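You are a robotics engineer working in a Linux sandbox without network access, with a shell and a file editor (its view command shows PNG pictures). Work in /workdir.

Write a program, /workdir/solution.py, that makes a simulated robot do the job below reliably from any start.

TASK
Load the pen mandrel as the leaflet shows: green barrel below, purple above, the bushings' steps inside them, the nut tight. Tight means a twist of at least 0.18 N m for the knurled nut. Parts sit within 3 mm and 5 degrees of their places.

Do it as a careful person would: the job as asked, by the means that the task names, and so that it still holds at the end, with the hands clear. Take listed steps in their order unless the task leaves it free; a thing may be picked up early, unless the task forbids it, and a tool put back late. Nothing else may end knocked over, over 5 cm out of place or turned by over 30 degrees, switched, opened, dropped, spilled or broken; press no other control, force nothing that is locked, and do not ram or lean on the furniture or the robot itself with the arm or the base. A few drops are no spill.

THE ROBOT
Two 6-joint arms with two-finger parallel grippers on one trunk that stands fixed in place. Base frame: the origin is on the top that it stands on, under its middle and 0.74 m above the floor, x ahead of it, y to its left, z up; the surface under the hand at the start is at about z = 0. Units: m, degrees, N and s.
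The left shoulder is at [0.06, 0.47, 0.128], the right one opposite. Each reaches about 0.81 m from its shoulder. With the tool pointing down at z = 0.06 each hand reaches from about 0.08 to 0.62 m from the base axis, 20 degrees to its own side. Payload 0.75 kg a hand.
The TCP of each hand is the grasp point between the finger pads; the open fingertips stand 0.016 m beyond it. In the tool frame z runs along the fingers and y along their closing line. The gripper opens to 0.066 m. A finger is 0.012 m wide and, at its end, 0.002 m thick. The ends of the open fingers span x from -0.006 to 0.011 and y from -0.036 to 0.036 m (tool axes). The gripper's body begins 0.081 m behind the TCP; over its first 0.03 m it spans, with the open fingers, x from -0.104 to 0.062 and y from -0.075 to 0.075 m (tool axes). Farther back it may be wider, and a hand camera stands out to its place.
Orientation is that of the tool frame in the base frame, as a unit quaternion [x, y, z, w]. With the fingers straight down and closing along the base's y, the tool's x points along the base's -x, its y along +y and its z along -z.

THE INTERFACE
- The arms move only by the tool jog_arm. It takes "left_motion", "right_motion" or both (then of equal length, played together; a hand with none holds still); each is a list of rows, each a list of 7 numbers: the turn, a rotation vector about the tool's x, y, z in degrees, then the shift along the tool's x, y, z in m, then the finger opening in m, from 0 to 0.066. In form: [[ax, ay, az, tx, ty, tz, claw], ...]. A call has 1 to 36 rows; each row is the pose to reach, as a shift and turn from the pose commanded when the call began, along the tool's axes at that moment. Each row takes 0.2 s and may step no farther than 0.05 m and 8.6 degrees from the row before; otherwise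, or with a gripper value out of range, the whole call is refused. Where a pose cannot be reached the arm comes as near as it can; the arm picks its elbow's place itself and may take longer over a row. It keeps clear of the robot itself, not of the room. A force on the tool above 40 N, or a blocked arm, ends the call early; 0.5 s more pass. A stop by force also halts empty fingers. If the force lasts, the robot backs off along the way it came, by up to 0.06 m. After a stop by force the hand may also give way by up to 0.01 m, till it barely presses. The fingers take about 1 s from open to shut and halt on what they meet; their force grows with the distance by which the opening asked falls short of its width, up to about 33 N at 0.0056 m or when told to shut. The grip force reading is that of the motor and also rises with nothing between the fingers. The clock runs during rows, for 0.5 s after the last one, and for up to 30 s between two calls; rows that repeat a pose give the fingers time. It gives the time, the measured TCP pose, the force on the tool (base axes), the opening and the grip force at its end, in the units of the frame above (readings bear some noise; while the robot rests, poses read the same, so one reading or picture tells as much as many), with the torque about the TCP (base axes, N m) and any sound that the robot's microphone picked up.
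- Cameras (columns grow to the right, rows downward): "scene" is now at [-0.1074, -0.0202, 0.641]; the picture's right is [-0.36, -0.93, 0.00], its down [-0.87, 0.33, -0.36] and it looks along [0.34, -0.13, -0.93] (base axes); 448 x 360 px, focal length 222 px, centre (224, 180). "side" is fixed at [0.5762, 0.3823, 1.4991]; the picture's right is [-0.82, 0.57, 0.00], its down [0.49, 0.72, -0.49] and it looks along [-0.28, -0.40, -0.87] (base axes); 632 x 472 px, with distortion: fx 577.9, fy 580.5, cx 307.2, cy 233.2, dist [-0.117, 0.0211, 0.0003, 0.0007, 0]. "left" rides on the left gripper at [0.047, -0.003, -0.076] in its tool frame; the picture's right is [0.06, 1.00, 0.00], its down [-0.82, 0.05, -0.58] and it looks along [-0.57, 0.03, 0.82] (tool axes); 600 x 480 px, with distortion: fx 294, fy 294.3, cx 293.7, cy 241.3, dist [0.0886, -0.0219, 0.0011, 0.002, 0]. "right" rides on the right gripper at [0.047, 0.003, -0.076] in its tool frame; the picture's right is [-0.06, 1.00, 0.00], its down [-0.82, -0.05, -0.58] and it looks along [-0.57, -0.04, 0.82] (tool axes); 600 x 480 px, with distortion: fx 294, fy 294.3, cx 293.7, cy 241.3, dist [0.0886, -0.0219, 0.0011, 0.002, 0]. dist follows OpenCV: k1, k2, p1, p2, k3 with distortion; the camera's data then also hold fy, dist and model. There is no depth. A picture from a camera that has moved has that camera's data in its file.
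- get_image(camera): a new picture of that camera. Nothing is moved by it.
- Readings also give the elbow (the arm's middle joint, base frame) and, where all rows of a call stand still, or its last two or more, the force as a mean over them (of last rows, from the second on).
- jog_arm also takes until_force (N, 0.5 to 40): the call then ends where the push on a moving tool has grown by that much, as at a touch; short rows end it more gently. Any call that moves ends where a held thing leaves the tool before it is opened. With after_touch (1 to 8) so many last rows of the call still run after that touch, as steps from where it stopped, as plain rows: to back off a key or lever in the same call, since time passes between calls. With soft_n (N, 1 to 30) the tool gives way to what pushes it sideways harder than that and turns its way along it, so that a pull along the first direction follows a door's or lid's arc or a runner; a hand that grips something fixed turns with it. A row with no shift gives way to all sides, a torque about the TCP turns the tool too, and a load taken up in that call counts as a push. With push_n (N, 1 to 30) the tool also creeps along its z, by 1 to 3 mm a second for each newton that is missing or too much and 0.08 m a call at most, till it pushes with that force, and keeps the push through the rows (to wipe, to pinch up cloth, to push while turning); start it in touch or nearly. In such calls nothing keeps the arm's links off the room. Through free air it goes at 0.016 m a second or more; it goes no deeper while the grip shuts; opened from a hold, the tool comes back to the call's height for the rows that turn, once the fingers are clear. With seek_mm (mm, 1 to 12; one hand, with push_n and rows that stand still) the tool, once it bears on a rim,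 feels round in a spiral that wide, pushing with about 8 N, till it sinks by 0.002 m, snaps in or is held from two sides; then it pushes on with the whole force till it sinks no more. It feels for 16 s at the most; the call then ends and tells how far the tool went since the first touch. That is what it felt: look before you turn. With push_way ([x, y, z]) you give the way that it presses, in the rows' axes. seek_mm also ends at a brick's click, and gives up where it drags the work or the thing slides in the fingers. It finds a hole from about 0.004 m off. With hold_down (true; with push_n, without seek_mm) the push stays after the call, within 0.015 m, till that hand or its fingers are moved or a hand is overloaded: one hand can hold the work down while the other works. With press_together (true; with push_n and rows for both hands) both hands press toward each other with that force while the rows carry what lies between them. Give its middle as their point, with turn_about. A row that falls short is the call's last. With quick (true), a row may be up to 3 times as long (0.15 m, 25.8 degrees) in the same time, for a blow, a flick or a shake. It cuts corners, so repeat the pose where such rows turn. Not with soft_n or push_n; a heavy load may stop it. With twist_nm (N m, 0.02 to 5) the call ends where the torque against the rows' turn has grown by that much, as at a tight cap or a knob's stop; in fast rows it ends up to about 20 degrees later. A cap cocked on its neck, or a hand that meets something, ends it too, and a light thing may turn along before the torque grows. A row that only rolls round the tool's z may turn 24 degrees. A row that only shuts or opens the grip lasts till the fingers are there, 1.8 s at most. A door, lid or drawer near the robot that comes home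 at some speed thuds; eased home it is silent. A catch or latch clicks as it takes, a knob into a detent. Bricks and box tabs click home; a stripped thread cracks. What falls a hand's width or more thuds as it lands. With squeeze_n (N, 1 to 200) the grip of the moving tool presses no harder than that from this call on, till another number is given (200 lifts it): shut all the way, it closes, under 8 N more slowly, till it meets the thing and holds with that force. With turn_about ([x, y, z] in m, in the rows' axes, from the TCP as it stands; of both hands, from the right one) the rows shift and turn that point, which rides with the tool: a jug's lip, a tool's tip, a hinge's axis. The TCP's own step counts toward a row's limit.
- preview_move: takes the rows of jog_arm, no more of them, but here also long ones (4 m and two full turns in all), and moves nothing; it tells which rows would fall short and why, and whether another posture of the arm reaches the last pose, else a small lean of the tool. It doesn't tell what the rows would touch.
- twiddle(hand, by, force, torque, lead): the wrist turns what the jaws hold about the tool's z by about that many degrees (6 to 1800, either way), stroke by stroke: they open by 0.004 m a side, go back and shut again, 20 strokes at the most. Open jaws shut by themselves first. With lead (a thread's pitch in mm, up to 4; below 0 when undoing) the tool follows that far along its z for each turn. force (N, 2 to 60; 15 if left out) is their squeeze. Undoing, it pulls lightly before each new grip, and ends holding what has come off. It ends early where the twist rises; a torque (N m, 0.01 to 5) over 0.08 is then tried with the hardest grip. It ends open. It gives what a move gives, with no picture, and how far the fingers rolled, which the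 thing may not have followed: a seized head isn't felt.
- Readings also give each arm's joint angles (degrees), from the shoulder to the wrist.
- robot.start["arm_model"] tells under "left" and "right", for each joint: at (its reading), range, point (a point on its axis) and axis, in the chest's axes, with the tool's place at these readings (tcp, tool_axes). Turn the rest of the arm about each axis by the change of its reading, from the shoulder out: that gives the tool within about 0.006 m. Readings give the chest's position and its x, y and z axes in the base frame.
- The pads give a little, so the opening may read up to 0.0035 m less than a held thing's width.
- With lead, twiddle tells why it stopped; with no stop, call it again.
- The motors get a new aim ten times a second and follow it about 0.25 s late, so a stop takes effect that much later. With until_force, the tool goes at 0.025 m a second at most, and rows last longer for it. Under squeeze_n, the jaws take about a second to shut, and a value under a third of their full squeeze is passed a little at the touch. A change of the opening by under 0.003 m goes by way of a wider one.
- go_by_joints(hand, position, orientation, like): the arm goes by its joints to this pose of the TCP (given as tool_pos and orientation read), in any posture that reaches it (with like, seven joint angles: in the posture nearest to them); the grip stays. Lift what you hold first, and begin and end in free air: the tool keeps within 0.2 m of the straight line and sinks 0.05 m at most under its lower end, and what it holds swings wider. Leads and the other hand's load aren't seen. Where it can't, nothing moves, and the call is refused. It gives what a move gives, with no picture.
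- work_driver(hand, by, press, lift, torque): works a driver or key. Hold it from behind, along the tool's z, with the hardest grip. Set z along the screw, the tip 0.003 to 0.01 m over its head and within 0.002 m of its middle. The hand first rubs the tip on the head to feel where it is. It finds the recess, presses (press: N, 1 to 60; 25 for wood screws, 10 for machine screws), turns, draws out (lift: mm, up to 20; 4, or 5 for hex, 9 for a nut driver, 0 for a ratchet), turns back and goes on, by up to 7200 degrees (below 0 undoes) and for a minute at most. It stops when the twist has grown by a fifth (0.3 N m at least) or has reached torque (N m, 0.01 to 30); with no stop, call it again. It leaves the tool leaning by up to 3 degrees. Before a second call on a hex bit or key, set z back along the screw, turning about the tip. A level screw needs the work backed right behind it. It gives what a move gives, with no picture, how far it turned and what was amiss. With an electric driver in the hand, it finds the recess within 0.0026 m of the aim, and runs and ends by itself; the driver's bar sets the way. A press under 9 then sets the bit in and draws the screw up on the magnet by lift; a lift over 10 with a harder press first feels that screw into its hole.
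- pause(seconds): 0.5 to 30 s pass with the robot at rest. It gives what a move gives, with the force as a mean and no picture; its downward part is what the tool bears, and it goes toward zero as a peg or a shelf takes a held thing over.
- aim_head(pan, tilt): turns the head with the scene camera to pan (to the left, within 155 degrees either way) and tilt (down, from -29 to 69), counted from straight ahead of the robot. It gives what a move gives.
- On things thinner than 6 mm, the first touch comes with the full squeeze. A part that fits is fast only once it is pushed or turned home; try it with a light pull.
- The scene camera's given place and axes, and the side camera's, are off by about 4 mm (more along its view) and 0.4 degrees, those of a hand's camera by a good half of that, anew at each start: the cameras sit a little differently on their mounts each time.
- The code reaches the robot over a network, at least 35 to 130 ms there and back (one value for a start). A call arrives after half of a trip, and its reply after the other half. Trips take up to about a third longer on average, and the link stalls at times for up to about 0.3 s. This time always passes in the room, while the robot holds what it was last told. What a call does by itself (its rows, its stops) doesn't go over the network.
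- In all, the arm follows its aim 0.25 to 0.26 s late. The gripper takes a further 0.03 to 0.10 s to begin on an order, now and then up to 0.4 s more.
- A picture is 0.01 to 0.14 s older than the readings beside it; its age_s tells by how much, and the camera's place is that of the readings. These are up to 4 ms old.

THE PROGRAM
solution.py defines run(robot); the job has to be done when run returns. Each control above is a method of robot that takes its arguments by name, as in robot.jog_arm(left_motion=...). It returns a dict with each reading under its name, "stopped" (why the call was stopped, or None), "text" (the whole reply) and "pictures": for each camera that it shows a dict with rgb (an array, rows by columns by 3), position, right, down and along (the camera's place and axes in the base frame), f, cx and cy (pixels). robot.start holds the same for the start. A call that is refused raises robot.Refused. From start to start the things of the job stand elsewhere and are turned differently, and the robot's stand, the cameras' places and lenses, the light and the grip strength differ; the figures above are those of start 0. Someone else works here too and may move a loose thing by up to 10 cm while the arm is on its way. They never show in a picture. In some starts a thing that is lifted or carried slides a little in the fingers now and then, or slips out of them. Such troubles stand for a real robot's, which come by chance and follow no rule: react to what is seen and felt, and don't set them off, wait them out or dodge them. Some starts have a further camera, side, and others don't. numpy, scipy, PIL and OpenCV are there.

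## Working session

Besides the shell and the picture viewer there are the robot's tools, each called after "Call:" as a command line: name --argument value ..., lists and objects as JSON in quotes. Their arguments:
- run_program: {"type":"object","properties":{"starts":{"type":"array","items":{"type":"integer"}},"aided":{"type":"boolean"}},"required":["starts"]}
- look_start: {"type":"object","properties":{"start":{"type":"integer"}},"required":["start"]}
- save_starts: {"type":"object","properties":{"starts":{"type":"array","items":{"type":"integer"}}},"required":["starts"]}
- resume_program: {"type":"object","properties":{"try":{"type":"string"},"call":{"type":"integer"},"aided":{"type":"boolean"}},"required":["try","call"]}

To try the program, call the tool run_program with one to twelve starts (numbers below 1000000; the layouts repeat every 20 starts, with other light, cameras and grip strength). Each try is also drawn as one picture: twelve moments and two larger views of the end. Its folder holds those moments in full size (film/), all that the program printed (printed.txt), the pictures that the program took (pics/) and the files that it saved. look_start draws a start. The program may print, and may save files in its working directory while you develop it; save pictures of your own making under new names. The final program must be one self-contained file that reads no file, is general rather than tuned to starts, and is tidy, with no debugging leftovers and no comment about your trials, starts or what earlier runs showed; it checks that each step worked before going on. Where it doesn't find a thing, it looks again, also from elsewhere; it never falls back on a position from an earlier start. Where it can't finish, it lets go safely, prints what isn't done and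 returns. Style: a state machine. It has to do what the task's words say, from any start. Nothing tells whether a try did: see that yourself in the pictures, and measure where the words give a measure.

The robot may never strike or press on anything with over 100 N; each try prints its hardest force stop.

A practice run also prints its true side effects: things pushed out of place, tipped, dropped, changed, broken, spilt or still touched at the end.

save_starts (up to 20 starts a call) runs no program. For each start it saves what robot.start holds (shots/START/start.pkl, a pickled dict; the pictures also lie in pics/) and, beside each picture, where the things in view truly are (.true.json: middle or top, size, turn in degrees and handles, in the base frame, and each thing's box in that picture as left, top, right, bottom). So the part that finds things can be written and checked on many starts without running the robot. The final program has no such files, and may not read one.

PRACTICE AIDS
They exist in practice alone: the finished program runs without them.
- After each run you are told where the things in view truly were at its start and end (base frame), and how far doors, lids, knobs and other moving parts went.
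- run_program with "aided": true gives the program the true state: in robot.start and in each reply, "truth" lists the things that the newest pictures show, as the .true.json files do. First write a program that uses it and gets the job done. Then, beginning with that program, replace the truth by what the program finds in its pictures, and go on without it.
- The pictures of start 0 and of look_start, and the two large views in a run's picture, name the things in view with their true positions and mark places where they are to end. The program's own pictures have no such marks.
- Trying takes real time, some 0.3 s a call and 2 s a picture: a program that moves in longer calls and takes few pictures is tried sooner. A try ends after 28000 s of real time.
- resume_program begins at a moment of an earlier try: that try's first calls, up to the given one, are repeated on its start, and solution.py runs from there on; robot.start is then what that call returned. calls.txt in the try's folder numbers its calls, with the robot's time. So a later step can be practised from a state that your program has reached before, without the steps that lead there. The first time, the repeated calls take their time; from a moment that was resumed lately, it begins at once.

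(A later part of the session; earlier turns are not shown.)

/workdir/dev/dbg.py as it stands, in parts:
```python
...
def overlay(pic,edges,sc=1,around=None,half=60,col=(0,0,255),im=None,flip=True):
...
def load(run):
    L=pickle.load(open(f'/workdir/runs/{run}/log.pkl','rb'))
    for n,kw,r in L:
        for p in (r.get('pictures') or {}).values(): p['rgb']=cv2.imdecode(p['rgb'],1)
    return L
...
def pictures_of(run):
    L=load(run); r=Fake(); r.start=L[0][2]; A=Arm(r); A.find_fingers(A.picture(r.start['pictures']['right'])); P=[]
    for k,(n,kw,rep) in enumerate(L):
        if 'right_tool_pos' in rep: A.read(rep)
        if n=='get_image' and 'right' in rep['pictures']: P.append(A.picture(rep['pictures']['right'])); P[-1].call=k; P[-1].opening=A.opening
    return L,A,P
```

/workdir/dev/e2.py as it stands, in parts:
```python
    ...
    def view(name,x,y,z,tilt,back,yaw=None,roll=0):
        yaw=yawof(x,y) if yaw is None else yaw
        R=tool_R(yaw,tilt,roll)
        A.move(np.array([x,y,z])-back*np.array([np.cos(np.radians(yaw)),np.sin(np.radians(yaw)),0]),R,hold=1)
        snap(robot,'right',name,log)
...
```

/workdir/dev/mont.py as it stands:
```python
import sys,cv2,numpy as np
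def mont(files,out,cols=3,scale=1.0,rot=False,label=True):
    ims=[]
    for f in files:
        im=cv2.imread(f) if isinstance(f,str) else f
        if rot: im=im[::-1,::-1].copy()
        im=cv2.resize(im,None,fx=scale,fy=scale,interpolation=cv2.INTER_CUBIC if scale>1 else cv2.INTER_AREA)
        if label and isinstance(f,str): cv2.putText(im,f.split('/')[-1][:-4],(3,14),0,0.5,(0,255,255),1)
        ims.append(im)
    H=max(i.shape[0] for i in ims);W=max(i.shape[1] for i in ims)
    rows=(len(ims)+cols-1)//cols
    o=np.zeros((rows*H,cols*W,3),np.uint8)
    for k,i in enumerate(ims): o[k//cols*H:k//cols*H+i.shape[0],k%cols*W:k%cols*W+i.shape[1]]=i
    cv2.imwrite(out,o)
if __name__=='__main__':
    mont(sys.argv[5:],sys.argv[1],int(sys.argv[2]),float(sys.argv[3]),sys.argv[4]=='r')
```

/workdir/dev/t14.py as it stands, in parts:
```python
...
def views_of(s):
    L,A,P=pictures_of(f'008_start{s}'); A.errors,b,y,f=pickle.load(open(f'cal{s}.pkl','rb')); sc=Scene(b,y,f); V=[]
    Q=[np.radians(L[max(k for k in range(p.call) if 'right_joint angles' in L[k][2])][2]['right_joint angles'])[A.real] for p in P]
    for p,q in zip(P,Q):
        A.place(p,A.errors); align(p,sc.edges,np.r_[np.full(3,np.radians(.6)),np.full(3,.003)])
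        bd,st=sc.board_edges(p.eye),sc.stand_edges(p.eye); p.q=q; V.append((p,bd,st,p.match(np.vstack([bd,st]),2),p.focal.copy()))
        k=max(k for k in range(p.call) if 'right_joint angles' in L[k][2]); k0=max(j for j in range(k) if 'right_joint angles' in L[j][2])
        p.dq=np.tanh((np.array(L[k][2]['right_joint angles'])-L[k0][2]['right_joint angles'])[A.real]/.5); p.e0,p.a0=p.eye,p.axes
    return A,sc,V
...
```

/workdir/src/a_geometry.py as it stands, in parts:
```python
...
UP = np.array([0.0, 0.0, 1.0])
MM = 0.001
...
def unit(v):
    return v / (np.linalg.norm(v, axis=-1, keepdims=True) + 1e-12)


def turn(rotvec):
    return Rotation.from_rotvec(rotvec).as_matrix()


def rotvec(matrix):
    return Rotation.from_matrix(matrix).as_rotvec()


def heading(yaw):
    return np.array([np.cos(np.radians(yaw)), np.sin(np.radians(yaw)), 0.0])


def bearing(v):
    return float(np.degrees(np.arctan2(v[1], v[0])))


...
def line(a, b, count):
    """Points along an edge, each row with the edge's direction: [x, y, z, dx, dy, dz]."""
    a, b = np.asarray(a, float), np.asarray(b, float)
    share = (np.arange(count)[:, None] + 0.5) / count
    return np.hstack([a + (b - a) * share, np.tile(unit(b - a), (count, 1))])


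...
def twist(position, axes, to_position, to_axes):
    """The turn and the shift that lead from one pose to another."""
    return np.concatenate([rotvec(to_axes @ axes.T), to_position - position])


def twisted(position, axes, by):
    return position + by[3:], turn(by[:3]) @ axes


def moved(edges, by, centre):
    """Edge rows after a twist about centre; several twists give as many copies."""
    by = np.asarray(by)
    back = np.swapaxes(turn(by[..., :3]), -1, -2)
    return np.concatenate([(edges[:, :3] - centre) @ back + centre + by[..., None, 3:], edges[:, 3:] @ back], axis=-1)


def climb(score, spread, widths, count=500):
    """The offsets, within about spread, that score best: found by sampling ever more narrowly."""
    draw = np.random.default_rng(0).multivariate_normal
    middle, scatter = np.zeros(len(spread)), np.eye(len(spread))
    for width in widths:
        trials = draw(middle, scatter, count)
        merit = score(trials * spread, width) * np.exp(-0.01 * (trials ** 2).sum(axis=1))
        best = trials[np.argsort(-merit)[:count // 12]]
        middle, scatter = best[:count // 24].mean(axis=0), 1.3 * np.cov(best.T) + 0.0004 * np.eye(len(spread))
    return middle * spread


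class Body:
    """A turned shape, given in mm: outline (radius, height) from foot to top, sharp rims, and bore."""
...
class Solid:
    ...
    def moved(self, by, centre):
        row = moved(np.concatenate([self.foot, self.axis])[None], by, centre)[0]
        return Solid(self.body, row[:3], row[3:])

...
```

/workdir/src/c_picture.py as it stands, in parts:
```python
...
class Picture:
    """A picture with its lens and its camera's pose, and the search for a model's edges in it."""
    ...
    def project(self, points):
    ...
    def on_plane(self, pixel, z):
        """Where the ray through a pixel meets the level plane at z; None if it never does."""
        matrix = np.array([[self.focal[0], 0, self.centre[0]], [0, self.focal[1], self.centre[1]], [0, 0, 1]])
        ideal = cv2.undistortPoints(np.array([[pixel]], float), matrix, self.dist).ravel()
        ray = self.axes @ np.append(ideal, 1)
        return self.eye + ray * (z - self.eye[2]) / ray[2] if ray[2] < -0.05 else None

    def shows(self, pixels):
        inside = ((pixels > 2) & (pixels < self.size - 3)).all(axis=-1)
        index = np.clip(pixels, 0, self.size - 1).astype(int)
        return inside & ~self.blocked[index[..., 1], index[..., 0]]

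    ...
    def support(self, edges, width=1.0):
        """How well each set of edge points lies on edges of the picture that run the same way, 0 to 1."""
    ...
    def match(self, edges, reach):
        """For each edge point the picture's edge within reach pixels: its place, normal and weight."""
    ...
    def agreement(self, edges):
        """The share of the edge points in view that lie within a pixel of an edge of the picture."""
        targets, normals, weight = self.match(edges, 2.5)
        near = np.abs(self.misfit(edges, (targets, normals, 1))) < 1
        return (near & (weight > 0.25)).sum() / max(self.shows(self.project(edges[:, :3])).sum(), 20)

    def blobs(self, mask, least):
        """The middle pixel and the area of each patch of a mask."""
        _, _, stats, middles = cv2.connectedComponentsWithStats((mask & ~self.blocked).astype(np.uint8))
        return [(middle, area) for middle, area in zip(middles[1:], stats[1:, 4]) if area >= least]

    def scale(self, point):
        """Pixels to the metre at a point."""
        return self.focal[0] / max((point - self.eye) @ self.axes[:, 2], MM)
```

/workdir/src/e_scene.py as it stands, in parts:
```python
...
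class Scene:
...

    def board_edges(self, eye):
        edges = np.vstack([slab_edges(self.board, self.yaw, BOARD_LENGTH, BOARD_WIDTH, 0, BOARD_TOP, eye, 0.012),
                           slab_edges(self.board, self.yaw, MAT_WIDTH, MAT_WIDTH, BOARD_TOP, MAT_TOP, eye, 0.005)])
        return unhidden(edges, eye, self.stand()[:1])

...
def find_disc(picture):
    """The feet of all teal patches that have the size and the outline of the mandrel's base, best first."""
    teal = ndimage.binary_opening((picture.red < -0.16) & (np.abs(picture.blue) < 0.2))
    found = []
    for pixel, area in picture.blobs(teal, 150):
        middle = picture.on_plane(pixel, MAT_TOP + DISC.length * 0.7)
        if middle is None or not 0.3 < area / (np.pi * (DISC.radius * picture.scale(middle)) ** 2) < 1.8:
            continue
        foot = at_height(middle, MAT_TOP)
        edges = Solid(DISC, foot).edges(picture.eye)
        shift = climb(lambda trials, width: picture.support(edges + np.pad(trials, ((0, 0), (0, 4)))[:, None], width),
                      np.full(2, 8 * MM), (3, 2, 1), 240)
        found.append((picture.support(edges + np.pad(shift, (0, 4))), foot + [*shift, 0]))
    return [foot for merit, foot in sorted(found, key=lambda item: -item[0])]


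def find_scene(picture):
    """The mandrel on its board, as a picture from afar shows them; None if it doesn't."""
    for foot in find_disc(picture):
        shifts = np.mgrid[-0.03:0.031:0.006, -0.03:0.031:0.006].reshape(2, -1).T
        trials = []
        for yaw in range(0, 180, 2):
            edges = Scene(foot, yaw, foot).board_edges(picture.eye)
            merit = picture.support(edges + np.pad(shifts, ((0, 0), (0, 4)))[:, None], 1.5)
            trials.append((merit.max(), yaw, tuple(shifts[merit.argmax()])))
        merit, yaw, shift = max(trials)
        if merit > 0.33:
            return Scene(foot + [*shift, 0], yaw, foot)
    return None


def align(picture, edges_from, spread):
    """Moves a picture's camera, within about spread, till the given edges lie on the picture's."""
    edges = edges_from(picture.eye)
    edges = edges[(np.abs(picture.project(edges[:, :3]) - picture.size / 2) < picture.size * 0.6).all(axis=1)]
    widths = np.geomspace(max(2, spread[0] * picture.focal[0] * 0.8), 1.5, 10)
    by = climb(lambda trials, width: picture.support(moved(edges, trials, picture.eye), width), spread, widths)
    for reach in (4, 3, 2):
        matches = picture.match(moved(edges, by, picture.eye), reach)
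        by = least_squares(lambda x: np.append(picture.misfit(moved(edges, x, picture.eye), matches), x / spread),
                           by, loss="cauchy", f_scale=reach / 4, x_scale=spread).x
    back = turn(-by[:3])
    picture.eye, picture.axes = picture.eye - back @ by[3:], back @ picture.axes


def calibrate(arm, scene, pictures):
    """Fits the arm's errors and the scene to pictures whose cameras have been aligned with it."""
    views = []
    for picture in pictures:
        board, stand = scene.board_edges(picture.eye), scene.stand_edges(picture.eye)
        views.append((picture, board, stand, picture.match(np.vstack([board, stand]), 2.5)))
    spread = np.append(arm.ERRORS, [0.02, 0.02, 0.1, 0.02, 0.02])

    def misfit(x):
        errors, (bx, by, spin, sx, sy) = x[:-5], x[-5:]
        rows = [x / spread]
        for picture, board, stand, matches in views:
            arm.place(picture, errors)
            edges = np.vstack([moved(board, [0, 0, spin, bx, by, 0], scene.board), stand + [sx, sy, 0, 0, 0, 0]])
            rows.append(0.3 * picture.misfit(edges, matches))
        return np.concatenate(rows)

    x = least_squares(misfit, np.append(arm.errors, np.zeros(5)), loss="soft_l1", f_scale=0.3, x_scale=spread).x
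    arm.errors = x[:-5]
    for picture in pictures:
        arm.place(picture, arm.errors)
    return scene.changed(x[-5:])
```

```bash
cd /workdir && cat > src/b_things.py <<'E'


# ---------------------------------------------------------------- the things

BOARD_LENGTH, BOARD_WIDTH, BOARD_TOP = 0.56, 0.16, 0.014
MAT_WIDTH, MAT_TOP = 0.14, 0.016

DISC = Body([(60, 0), (60, 18.5), (56, 22.2)], [(60, 0), (60, 18.5), (56, 22.2)], pitch=5)
COLLAR = Body([(11, 0), (11, 11.8)], [(11, 11.8)], pitch=3)
SHAFT = Body([(3.08, 0), (3.08, 171)], [], pitch=4)
THREAD = Body([(3.08, 0), (3.08, 14.7), (1.9, 16)], [(3.08, 14.7)], pitch=1)
THREAD_PITCH = 1.27
STEP = 7 * MM


@dataclass(eq=False)
class Kind:
    """A kind of part, with its foot being the end that goes on the rod first."""
    name: str
    body: Body
    colour: str
    grip: float             # height of the grasp point over the foot
    sunk: float = 0.0       # how far the foot goes into the part below it
    socketed: bool = False  # whether it is kept with its step in a socket


def barrel(length):
    heights = np.linspace(0, length, 10)
    radii = 10 - 1.5 * (2 * heights / length - 1) ** 2
    return Body(list(zip(radii, heights)), [(8.5, 0), (8.5, length), (5.45, 0), (5.45, length)], bore=5.3)


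def bushing(step_below, step_above):
    low = 7 * step_below
    high = low + 14
    outline, rims = [(7.5, low), (7.5, high)], [(7.5, low), (7.5, high), (3.8, 0), (3.8, high + 7 * step_above)]
    if step_below:
        outline, rims = [(4.2, 0), (5.1, 2), (5.1, 7), *outline], [*rims, (5.1, low)]
    if step_above:
        outline, rims = [*outline, (5.1, high), (5.1, high + 5), (4.2, high + 7)], [*rims, (5.1, high)]
    return Body(outline, rims, bore=3.2, pitch=1.2)


SPACER = Kind("black spacer", Body([(9, 0), (9, 20)], [(9, 0), (9, 20), (3.85, 0), (3.85, 20)], 3.2), "black", 0.020)
STEP_UP = Kind("lower end bushing", bushing(False, True), "steel", 0.020)
DOUBLE = Kind("double bushing", bushing(True, True), "steel", 0.027, STEP, socketed=True)
STEP_DOWN = Kind("upper end bushing", bushing(True, False), "steel", 0.027, STEP, socketed=True)
GREEN = Kind("green barrel", barrel(54), "green", 0.036, STEP)
PURPLE = Kind("purple barrel", barrel(44), "purple", 0.031, STEP)
NUT = Kind("knurled nut", Body([(8, 0), (8, 6), (13.4, 6), (13.4, 18)],
                               [(8, 0), (13.4, 6), (13.4, 18), (3.8, 0), (3.8, 18)], 3.0), "brass", 0.021)
ORDER = (SPACER, STEP_UP, GREEN, DOUBLE, PURPLE, STEP_DOWN, SPACER, NUT)

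COLOURS = {
    "green": lambda red, blue, light: (red < -0.15) & (blue < -0.15),
    "purple": lambda red, blue, light: (red > 0.1) & (blue > 0.2),
    "brass": lambda red, blue, light: (red > 0.05) & (blue < -0.65),
    "black": lambda red, blue, light: (np.abs(red) < 0.17) & (np.abs(blue) < 0.24) & (light < 4.6),
    "steel": lambda red, blue, light: (np.abs(red) < 0.14) & (np.abs(blue) < 0.16),
}
E
cat > src/d_arm.py <<'E'


# ---------------------------------------------------------------- the arm

class Trouble(Exception):
    """A step did not work."""


class Lost(Trouble):
    """The held part has left the fingers."""


class Arm:
    """The right arm. Its poses are the readings, corrected by what the hand camera has shown."""

    # How far each joint trails its command; for the shoulder, per metre of reach.
    PLAY = np.radians([0.2, 1.7, 0.58, 0.17, 0.25, 0.2])
    # The likely size of the errors: joint offsets, sag, the camera's tilt, the base's tilt and height.
    ERRORS = np.append(np.radians([1.5, 1.5, 2, 2, 4] + [2] * 3 + [0.4] * 3 + [0.4] * 2), 2 * MM)
    WIDE = 0.066

    def __init__(self, robot):
        self.robot = robot
        model, chest = robot.start["arm_model"]["right"], np.array(robot.start["chest position"])
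        self.real = [i for i, axis in enumerate(model["axis"]) if any(axis)]
        self.home = np.radians(model["at"])[self.real]
        self.home_tool = model["tcp"] + chest, Rotation.from_matrix(np.transpose(model["tool_axes"])).as_matrix()
        self.hinges = unit(np.array(model["axis"])[self.real])
        self.pivots = np.array(model["point"])[self.real] + chest
        self.shoulder = self.pivots[1]
        self.errors = np.zeros(len(self.ERRORS))
        self.lag = np.zeros(6)
        self.claw = self.WIDE
        self.held = None
        self.read(robot.start)
        self.mounts = []
        self.note_mount(Picture(robot.start["pictures"]["right"]))
        self.eye, self.view = self.nominal_eye, self.nominal_view

    # Kinematics

    def forward(self, joints):
        """The tool's position and axes at these joint angles, and its twist for a turn of each joint."""
        axes, shift, hinges, pivots = np.eye(3), np.zeros(3), [], []
        for hinge, pivot, step in zip(self.hinges, self.pivots, turn(self.hinges * (joints - self.home)[:, None])):
            hinges.append(axes @ hinge)
            pivots.append(axes @ pivot + shift)
            axes, shift = axes @ step, shift + axes @ (pivot - step @ pivot)
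        position = axes @ self.home_tool[0] + shift
        return position, axes @ self.home_tool[1], np.hstack([hinges, np.cross(hinges, position - pivots)]).T

    @staticmethod
    def joint_steps(jacobian, by):
        weights = np.array([0.2] * 3 + [1] * 3)
        weighted = jacobian * weights[:, None]
        return np.linalg.solve(weighted.T @ weighted + 4e-5 * np.eye(6), weighted.T @ (by * weights))

    def correction(self, joints, errors):
        """The shift and turn that take the tool from where it is read to where it is."""
        position, axes, jacobian = self.forward(joints)
        weight = -(jacobian[3:].T + np.cross(jacobian[:3].T, axes[:, 2] * -0.12))[:, 2]
        offsets = np.append(0, errors[:5])
        offsets[[1, 2, 4]] += errors[5:8] * weight[[1, 2, 4]]
        true_position, true_axes, _ = self.forward(joints + offsets)
        tilt = turn([*errors[11:13], 0])
        true_position = self.shoulder + tilt @ (true_position - self.shoulder) + errors[13] * UP
        spin = tilt @ true_axes @ axes.T
        return true_position - spin @ position, spin

    def true_pose(self, reading, errors):
        joints, position, axes = reading
        shift, spin = self.correction(joints, errors)
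        return shift + spin @ position, spin @ axes

    def read(self, reply):
        self.reading = (np.radians(reply["right_joint angles"])[self.real], np.array(reply["right_tool_pos"]),
                        Rotation.from_quat(reply["right_orientation"]).as_matrix())
        self.force = np.array(reply["right_ft_force"])
        self.opening = reply["right_opening"]

    @property
    def pose(self):
        return self.true_pose(self.reading, self.errors)

    @property
    def position(self):
        return self.pose[0]

    @property
    def axes(self):
        return self.pose[1]

    def outward(self, point):
        return bearing(point - self.shoulder)

    # Motion

    def play(self, position):
        return self.PLAY * [1, np.linalg.norm((position - self.shoulder)[:2]), 1, 1, 1, 1]

    def plan(self, poses):
        """Rows through these poses, each leading the joints by their play; and the lead and travel at the end."""
        joints, lag, travel, last = self.reading[0], self.lag, np.zeros(6), self.pose
        jacobian = self.forward(joints)[2]
        origin, frame = twisted(*self.reading[1:], jacobian @ lag)
        rows = []
        for pose in poses:
            steps = self.joint_steps(jacobian, twist(*last, *pose))
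            joints, travel, last = joints + steps, travel * (travel * steps > 0) + steps, pose
            shift, spin = self.correction(joints, self.errors)
            aim = spin.T @ (pose[0] - shift), spin.T @ pose[1]
            *reached, jacobian = self.forward(joints)
            joints = joints + self.joint_steps(jacobian, twist(*reached, *aim))
            lag = np.clip(lag + 8 * steps, -self.play(pose[0]), self.play(pose[0]))
            position, axes = twisted(*aim, jacobian @ lag)
            rows.append([*np.degrees(rotvec(frame.T @ axes)), *(position - origin) @ frame, self.claw])
        return np.array(rows).tolist(), lag, travel

    def path(self, poses, pace, spin=6.5):
        """Poses on straight lines through the given ones, at most pace metres and spin degrees apart."""
        steps, last = [], self.pose
        for pose in poses:
            by = twist(*last, *pose)
            count = int(max(np.linalg.norm(by[3:]) / pace, np.degrees(np.linalg.norm(by[:3])) / spin)) + 1
            steps += [twisted(*last, by * (k + 1) / count) for k in range(count)]
            last = pose
        return steps

    def call(self, control, **arguments):
        """Uses a control of the robot. Tells whether it ran to its end, and keeps the reply."""
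        self.reply = control(**arguments)
        self.read(self.reply)
        finished = not self.reply["stopped"] and "out of reach" not in self.reply["text"]
        if not finished:
            self.lag = np.zeros(6)
        if self.held and self.opening < self.held.body.radius:
            raise Lost("the part left the fingers")
        return finished

    def follow(self, poses, **options):
        """Takes the tool through these poses, one to a row. Tells whether it got to the last."""
        for first in range(0, len(poses), 30):
            part = poses[first:first + 30]
            rows, lag, travel = self.plan(part)
            if not self.call(self.robot.jog_arm, right_motion=rows, **options):
                return False
            play = self.play(self.position)
            short = self.joint_steps(self.forward(self.reading[0])[2], twist(*self.pose, *part[-1]))
            self.lag = np.where(np.abs(travel) > 2 * play, lag, np.clip(lag + short, -play, play))
        return True

    def move(self, *poses, pace=0.035, **options):
        return self.follow(self.path(poses, pace), **options)

    def settle(self, pose, within=0.7 * MM, tries=5):
        """Nudges the tool till it is at the pose. Tells whether it is."""
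        for attempt in range(tries + 1):
            off = twist(*self.pose, *pose)
            if np.linalg.norm(off * [0.05, 0.05, 0.02, 1, 1, 0.5]) < within:
                return True
            if attempt == tries or not self.move(pose):
                break
        return np.linalg.norm(off[3:]) < 3 * within

    def stay(self, rows, **options):
        return self.call(self.robot.jog_arm, right_motion=[[0, 0, 0, 0, 0, 0, self.claw]] * rows, **options)

    def grip(self, claw, **options):
        self.claw = claw
        self.stay(3, **options)

    def in_reach(self, *poses):
        rows = self.plan(self.path(poses, 0.06, 20))[0]
        return "every row is in reach" in self.robot.preview_move(right_motion=rows[-36:])["text"]

    # The hand camera

    def note_mount(self, picture):
        """Averages where the robot believes its camera to sit on the tool."""
        _, position, axes = self.reading
        self.mounts.append(((picture.eye - position) @ axes, axes.T @ picture.axes))
        eyes, views = zip(*self.mounts)
        self.nominal_eye = np.mean(eyes, axis=0)
        self.nominal_view = Rotation.from_matrix(np.array(views)).mean().as_matrix()

    def picture(self, data=None):
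        picture = Picture(data or self.robot.get_image(camera="right")["pictures"]["right"])
        self.note_mount(picture)
        axes = picture.axes @ self.nominal_view.T
        picture.reading = self.reading = self.reading[0], picture.eye - axes @ self.nominal_eye, axes
        self.place(picture, self.errors)
        self.mask_fingers(picture)
        return picture

    def place(self, picture, errors):
        """Sets a picture's camera where these errors of the arm put it."""
        position, axes = self.true_pose(picture.reading, errors)
        axes = axes @ turn(errors[8:11])
        picture.eye, picture.axes = position + axes @ self.eye, axes @ self.view

    def finger_corners(self):
        """For each finger, in the tool frame: up its inner edge, its two tip corners, up its outer edge."""
        corners = np.array([[-15.6, 4.1, -24], [-0.7, -0.1, 16], [9.6, -0.1, 16], [12.1, 14.1, -4]]) * MM
        corners[:, 1] += self.opening / 2
        return corners * [1, -1, 1], corners

    def mask_fingers(self, picture):
        mask = np.zeros(picture.blocked.shape, np.uint8)
        width, height = picture.size
        position, axes = self.pose
        for corners, side in zip(self.finger_corners(), (0, width)):
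            inner, near_tip, far_tip, _ = picture.project(position + corners @ axes.T)
            base = near_tip + (inner - near_tip) * (height - near_tip[1]) / (inner[1] - near_tip[1])
            outline = [base, near_tip, far_tip, (side, far_tip[1] + 20), (side, height)]
            cv2.fillPoly(mask, [np.round(outline).astype(np.int32)], 1)
        picture.blocked = cv2.dilate(mask, np.ones((5, 5), np.uint8)) > 0

    def find_fingers(self, picture):
        """Learns from the fingers' outline where the camera really sits. Tells if the outline fits."""
        edges = np.vstack([line(a + (b - a) * 0.1, b + (a - b) * 0.1, 14) for corners in self.finger_corners()
                           for a, b in zip(corners, corners[1:])])
        picture.eye, picture.axes, picture.blocked = self.eye, self.view, picture.blocked & False
        shift = climb(lambda trials, width: picture.support(shifted(edges, -trials), width),
                      np.full(3, 3 * MM), (6, 5, 4, 3, 2, 1.5))
        for reach in (4, 2, 2):
            matches = picture.match(shifted(edges, -shift), reach)
            shift = least_squares(lambda x: picture.misfit(shifted(edges, -x), matches), shift,
                                  loss="cauchy", f_scale=0.4, x_scale=MM).x
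        fits = picture.agreement(shifted(edges, -shift)) > 0.6
        if fits:
            self.eye = self.eye + shift
        return fits
E
python3 - <<'E'
s=open('/workdir/src/a_geometry.py').read()
s=s.replace('''def climb(''','''def shifted(edges, by):
    """Edge rows after a level shift or one in space; several shifts give as many copies."""
    by = np.asarray(by)
    return edges + np.concatenate([by, np.zeros((*by.shape[:-1], 6 - by.shape[-1]))], axis=-1)[..., None, :]


def grid(reach, pitch):
    ticks = pitch * np.arange(-round(reach / pitch), round(reach / pitch) + 1)
    return np.stack(np.meshgrid(ticks, ticks), axis=-1).reshape(-1, 2)


def tamed(misfit, scale):
    """Residuals whose squares grow only slowly beyond scale, so that stray matches count little."""
    return np.sign(misfit) * scale * np.sqrt(np.log1p((misfit / scale) ** 2))


def climb(''')
open('/workdir/src/a_geometry.py','w').write(s)
s=open('/workdir/src/e_scene.py').read()
s=s.replace("edges + np.pad(trials, ((0, 0), (0, 4)))[:, None], width),\n                      np.full","shifted(edges, trials), width),\n                      np.full")
s=s.replace("edges + np.pad(shift, (0, 4))","shifted(edges, shift)")
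s=s.replace("np.mgrid[-0.03:0.031:0.006, -0.03:0.031:0.006].reshape(2, -1).T","grid(0.03, 0.006)")
s=s.replace("edges + np.pad(shifts, ((0, 0), (0, 4)))[:, None]","shifted(edges, shifts)")
s=s.replace('''np.append(picture.misfit(moved(edges, x, picture.eye), matches), x / spread),
                           by, loss="cauchy", f_scale=reach / 4, x_scale=spread).x''','''np.append(tamed(picture.misfit(moved(edges, x, picture.eye), matches), reach / 4),
                                               x / spread), by, x_scale=spread).x''')
s=s.replace("rows.append(0.3 * picture.misfit(edges, matches))","rows.append(0.3 * tamed(picture.misfit(edges, matches), 2))")
s=s.replace(', loss="soft_l1", f_scale=0.3, x_scale=spread).x',', x_scale=spread, ftol=1e-4).x')
s=s.replace('''    def board_edges''','''    def ground(self, point):
        """The height of the board, the mat or the table under a point."""
        along, across = (abs((point - self.board) @ heading(self.yaw + quarter)) for quarter in (0, 90))
        if max(along, across) < MAT_WIDTH / 2:
            return MAT_TOP
        return BOARD_TOP if along < BOARD_LENGTH / 2 and across < BOARD_WIDTH / 2 else 0.0

    def board_edges''')
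open('/workdir/src/e_scene.py','w').write(s)
E
cat > src/f_parts.py <<'E'


# ---------------------------------------------------------------- the parts

def outline(kind, solid, eye, others=()):
    """The visible edges of a loose part; a step that it stands on is taken to be in its socket."""
    edges = solid.edges(eye, others)
    if kind.socketed and solid.axis[2] > 0.9:
        edges = edges[(edges[:, :3] - solid.foot) @ solid.axis > STEP + MM]
    return edges


def tint(picture, kind, solid):
    """The share of the part's patch in the picture that has the part's colour."""
    across = unit(np.cross(solid.axis, picture.eye - solid.foot))
    points = np.array([solid.foot + solid.axis * solid.body.length * height + across * solid.body.radius * side
                       for height in np.linspace(0.4, 1, 7) for side in np.linspace(-0.8, 0.8, 7)])
    pixels = picture.project(points)
    pixels = np.round(pixels[picture.shows(pixels)]).astype(int)
    values = (plane[pixels[:, 1], pixels[:, 0]] for plane in (picture.red, picture.blue, picture.light))
    return COLOURS[kind.colour](*values).sum() / max(len(pixels), 20)


def in_view(picture, solid):
    return picture.shows(picture.project(np.array([solid.foot, solid.middle, solid.top]))).all()


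def spots(picture, scene):
    """Places where the picture shows a small patch in a part's colour: (colour, point)."""
    found = []
    for colour, test in COLOURS.items():
        mask = ndimage.binary_closing(test(picture.red, picture.blue, picture.light), iterations=2)
        for pixel, area in picture.blobs(ndimage.binary_opening(mask), 12):
            point = picture.on_plane(pixel, BOARD_TOP + 0.016)
            if point is not None and 25 < area / (picture.scale(point) * MM) ** 2 < 2500:
                found.append((colour, pixel))
    return found
E
cat > dev/t13.py <<'E'
from dbg import *
import time
for s in map(int,sys.argv[1:]):
    L,A,P=pictures_of(f'008_start{s}'); sc=find_scene(Picture(L[0][2]['pictures']['scene'])); used=[]; t=time.time()
    for k in (1,0,2,3,8,9,11):
        p=P[k]; A.place(p,A.errors)
        align(p,sc.edges,np.r_[np.full(3,np.radians(3 if not used else 1.5)),np.full(3,.008 if not used else .004)])
        g=p.agreement(sc.edges(p.eye)); used.append(p)
        sc=calibrate(A,sc,used); print('  ',k,round(g,2),np.round([q.agreement(sc.edges(q.eye)) for q in used],2))
    sc=calibrate(A,sc,used)
    print(s,np.degrees(A.errors).round(2),sc,round(time.time()-t))
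    ims=[]
    for k,p in enumerate(P):
        A.place(p,A.errors); e0,a0=p.eye,p.axes; ims.append(overlay(p,sc.edges(p.eye))); g0=p.agreement(sc.edges(p.eye))
        align(p,sc.edges,np.r_[np.full(3,np.radians(.5)),np.full(3,.002)])
        tcp=e0+a0@A.view.T@(-A.eye); tcp2=p.eye+p.axes@A.view.T@(-A.eye)
        print('    ',k,np.degrees(rotvec(p.axes@a0.T)).round(2),((tcp2-tcp)*1e3).round(1),round(g0,2),round(p.agreement(sc.edges(p.eye)),2))
    mont(ims,f'/workdir/view/c{s}.png',4,.8)
    pickle.dump((A.errors,sc.board,sc.yaw,sc.foot),open(f'/workdir/dev/cal{s}.pkl','wb'))
E
cd dev; export OMP_NUM_THREADS=1; (python3 t13.py 1 3 6 > /tmp/o1.txt & python3 t13.py 2 14 16 > /tmp/o2.txt; wait); grep -v "^     " /tmp/o2.txt | cut -c1-200;  cat /tmp/o1.txt| cut -c1-200
```

```text
   1 0.92 [0.91]
   0 0.92 [0.91 0.92]
   2 0.88 [0.92 0.94 0.88]
   3 0.82 [0.92 0.94 0.88 0.83]
   8 0.91 [0.92 0.93 0.88 0.82 0.89]
   9 0.95 [0.92 0.94 0.89 0.82 0.89 0.93]
   11 0.78 [0.92 0.93 0.87 0.79 0.91 0.94 0.72]
2 [ 0.56 -0.46 -2.31 -0.01  1.08 -1.26  0.15 -0.59 -0.06 -0.34  0.02 -0.23  0.14  0.07] Scene(board=array([ 0.2043, -0.2325,  0.016 ]), yaw=np.float64(89.48553147770873), foot=array([ 0.2044, -0.2326,
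   1 0.92 [0.93]
   0 0.91 [0.91 0.94]
   2 0.89 [0.92 0.94 0.88]
   3 0.82 [0.92 0.94 0.9  0.83]
   8 0.91 [0.92 0.94 0.9  0.83 0.9 ]
   9 0.91 [0.92 0.94 0.9  0.82 0.9  0.91]
   11 0.85 [0.92 0.93 0.89 0.79 0.91 0.89 0.76]
14 [ 0.47 -1.02 -3.34  1.35  3.29 -0.68  1.25  0.19  0.03 -0.2   0.02 -0.36  0.12  0.02] Scene(board=array([ 0.2025, -0.2348,  0.016 ]), yaw=np.float64(89.15460671259763), foot=array([ 0.2025, -0.2348
   1 0.89 [0.9]
   0 0.95 [0.89 0.94]
   2 0.86 [0.9  0.95 0.87]
   3 0.84 [0.91 0.96 0.87 0.83]
   8 0.9 [0.91 0.95 0.86 0.83 0.88]
   9 0.83 [0.9  0.96 0.87 0.84 0.89 0.86]
   11 0.79 [0.9  0.95 0.87 0.79 0.89 0.82 0.72]
16 [-0.08 -0.41  1.1  -1.17  4.88 -0.92 -0.05 -0.6  -0.18 -0.08  0.09 -0.04  0.35 -0.01] Scene(board=array([ 0.2036, -0.2274,  0.016 ]), yaw=np.float64(90.35316420611035), foot=array([ 0.2037, -0.2274
   1 0.53 [0.58]
   0 0.64 [0.62 0.66]
   2 0.6 [0.83 0.84 0.9 ]
   3 0.78 [0.88 0.88 0.9  0.8 ]
   8 0.82 [0.87 0.89 0.89 0.82 0.77]
   9 0.94 [0.87 0.89 0.89 0.8  0.79 0.93]
   11 0.78 [0.87 0.88 0.89 0.78 0.74 0.89 0.77]
1 [ 0.02 -0.34 -0.79 -0.57 -3.56 -0.07  0.91 -0.06  0.12 -0.23 -0.07 -0.22 -0.23  0.02] Scene(board=array([ 0.202 , -0.2316,  0.016 ]), yaw=np.float64(89.93783080936684), foot=array([ 0.2022, -0.2316,
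     0 [-0.   -0.05 -0.02] [-0.2 -0.   0.6] 0.88 0.9
     1 [-0.1  -0.05  0.06] [-0.1  0.1  0.7] 0.87 0.88
     2 [-0.03 -0.    0.05] [ 0.2 -0.   0.8] 0.89 0.9
     3 [-0.09 -0.03 -0.08] [ 0.3  0.1 -0.6] 0.78 0.8
     4 [-0.17  0.01  0.05] [-0.8 -0.9 -0.5] 0.0 0.95
     5 [-0.21 -0.06  0.  ] [-1.3 -1.2 -0.4] 0.0 0.78
     6 [-0.28  0.01  0.06] [-0.9 -1.7 -0.2] 0.06 0.76
     7 [-0.28  0.16 -0.03] [-0.5 -0.5 -0.6] 0.17 0.77
     8 [-0.01 -0.05  0.1 ] [-0.5  0.3  0.6] 0.75 0.82
     9 [ 0.13 -0.1   0.2 ] [ 0.4  0.2 -0.5] 0.89 0.93
     10 [ 0.2   0.23 -0.04] [ 1.5 -2.1 -1.1] 0.25 0.79
     11 [0.14 0.03 0.13] [ 0.4 -0.3 -0.8] 0.78 0.79
     12 [-0.09  0.01 -0.06] [-1.1 -2.  -0.4] 0.22 0.74
     13 [-0.    0.06  0.03] [-0.7 -0.9 -0.5] 0.12 0.77
     14 [ 0.09 -0.08 -0.14] [-1.2 -1.1 -1.3] 0.2 0.85
     15 [ 0.11  0.16 -0.05] [-0.7  0.3 -0.7] 0.05 1.0
   1 0.94 [0.94]
   0 0.95 [0.94 0.96]
   2 0.92 [0.93 0.96 0.92]
   3 0.83 [0.93 0.96 0.93 0.82]
   8 0.91 [0.93 0.96 0.92 0.82 0.89]
   9 0.93 [0.93 0.96 0.92 0.82 0.9  0.93]
   11 0.83 [0.94 0.97 0.91 0.79 0.89 0.91 0.82]
3 [-0.08 -0.49 -0.9   0.06  2.94 -0.51  0.86  0.14 -0.25 -0.02  0.03 -0.1   0.15 -0.02] Scene(board=array([ 0.2008, -0.2313,  0.016 ]), yaw=np.float64(89.87563267708306), foot=array([ 0.2009, -0.2313,
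     0 [-0.04 -0.05 -0.02] [-0.4  0.3  0.7] 0.97 0.97
     1 [ 0.03 -0.02  0.06] [-0.2 -0.3  0.7] 0.94 0.95
     2 [0.04 0.05 0.01] [ 0.4 -0.4  0.8] 0.91 0.92
     3 [-0.12  0.03 -0.11] [ 0.4  0.  -0.8] 0.79 0.82
     4 [-0.23  0.05  0.05] [-0.6 -1.2 -1.1] 0.1 1.0
     5 [-0.25 -0.   -0.01] [-0.7 -1.6 -0.5] 0.04 0.92
     6 [-0.22 -0.11 -0.  ] [-0.7 -1.7 -0.9] 0.1 0.73
     7 [-0.29  0.25 -0.12] [ 0.1 -0.6 -0.4] 0.71 1.0
     8 [-0.02 -0.01  0.07] [0.  0.3 0.9] 0.89 0.91
     9 [ 0.1  -0.06  0.07] [ 0.3  0.3 -0.4] 0.9 0.93
     10 [ 0.04 -0.01  0.12] [ 0.2 -1.1  0.1] 0.44 0.82
     11 [-0.06 -0.06  0.1 ] [ 0.3  0.3 -0.6] 0.81 0.84
     12 [-0.22  0.02 -0.07] [-1.1 -1.5 -0.4] 0.24 0.8
     13 [-0.08  0.05  0.14] [-1.2 -1.4  0.9] 0.25 0.78
     14 [-0.01 -0.19 -0.09] [-1.  -0.6 -0.8] 0.48 0.91
     15 [ 0.07  0.08 -0.03] [-0.4  0.3 -0.4] 0.33 1.0
   1 0.53 [0.6]
   0 0.72 [0.65 0.72]
   2 0.77 [0.88 0.9  0.88]
   3 0.82 [0.89 0.92 0.87 0.8 ]
   8 0.92 [0.91 0.92 0.86 0.85 0.9 ]
   9 0.9 [0.91 0.89 0.85 0.85 0.86 0.83]
   11 0.83 [0.88 0.8  0.87 0.67 0.87 0.4  0.6 ]
6 [-0.47 -0.12  1.8   2.94  4.04 -0.39 -1.98 -1.08 -0.38 -0.47  0.03 -0.2   0.38 -0.06] Scene(board=array([ 0.1916, -0.228 ,  0.016 ]), yaw=np.float64(90.70735817446476), foot=array([ 0.1913, -0.228 ,
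     0 [0.03 0.48 0.05] [1.6 0.1 0.1] 0.79 0.94
     1 [-0.11  0.16  0.08] [ 0.3  0.5 -0.4] 0.87 0.9
     2 [ 0.21  0.07 -0.02] [ 0.4 -1.  -0.5] 0.87 0.94
     3 [-0.3   0.07 -0.19] [ 1.1 -1.1 -2.6] 0.59 0.84
     4 [-0.41 -0.02 -0.07] [ 0.6 -2.  -2.6] 0.0 1.0
     5 [-0.58 -0.12 -0.19] [ 0.5 -1.2 -2.6] 0.0 1.0
     6 [-0.36 -0.24 -0.38] [ 0.2 -1.7 -2.1] 0.07 0.72
     7 [-0.47 -0.11 -0.07] [ 0.2 -1.3 -1.9] 0.43 0.94
     8 [0.05 0.07 0.07] [ 0.6 -0.1 -0.6] 0.87 0.91
     9 [0.36 0.1  0.01] [-0.1  0.6 -0.6] 0.49 0.9
     10 [-1.03 -1.13  0.51] [-4.5  0.1 -0.9] 0.15 0.81
     11 [ 0.15 -0.05 -0.06] [ 0.9 -0.1 -1.7] 0.6 0.8
     12 [-0.09 -0.06 -0.3 ] [ 0.  -1.5 -1.3] 0.32 0.78
     13 [-0.09  0.03 -0.23] [ 0.2 -1.4  0.4] 0.52 0.78
     14 [ 0.06 -0.22 -0.31] [ 0.4 -0.7 -1.7] 0.4 0.83
     15 [ 0.27  0.01 -0.13] [ 0.2  0.7 -0.2] 0.5 1.0
```

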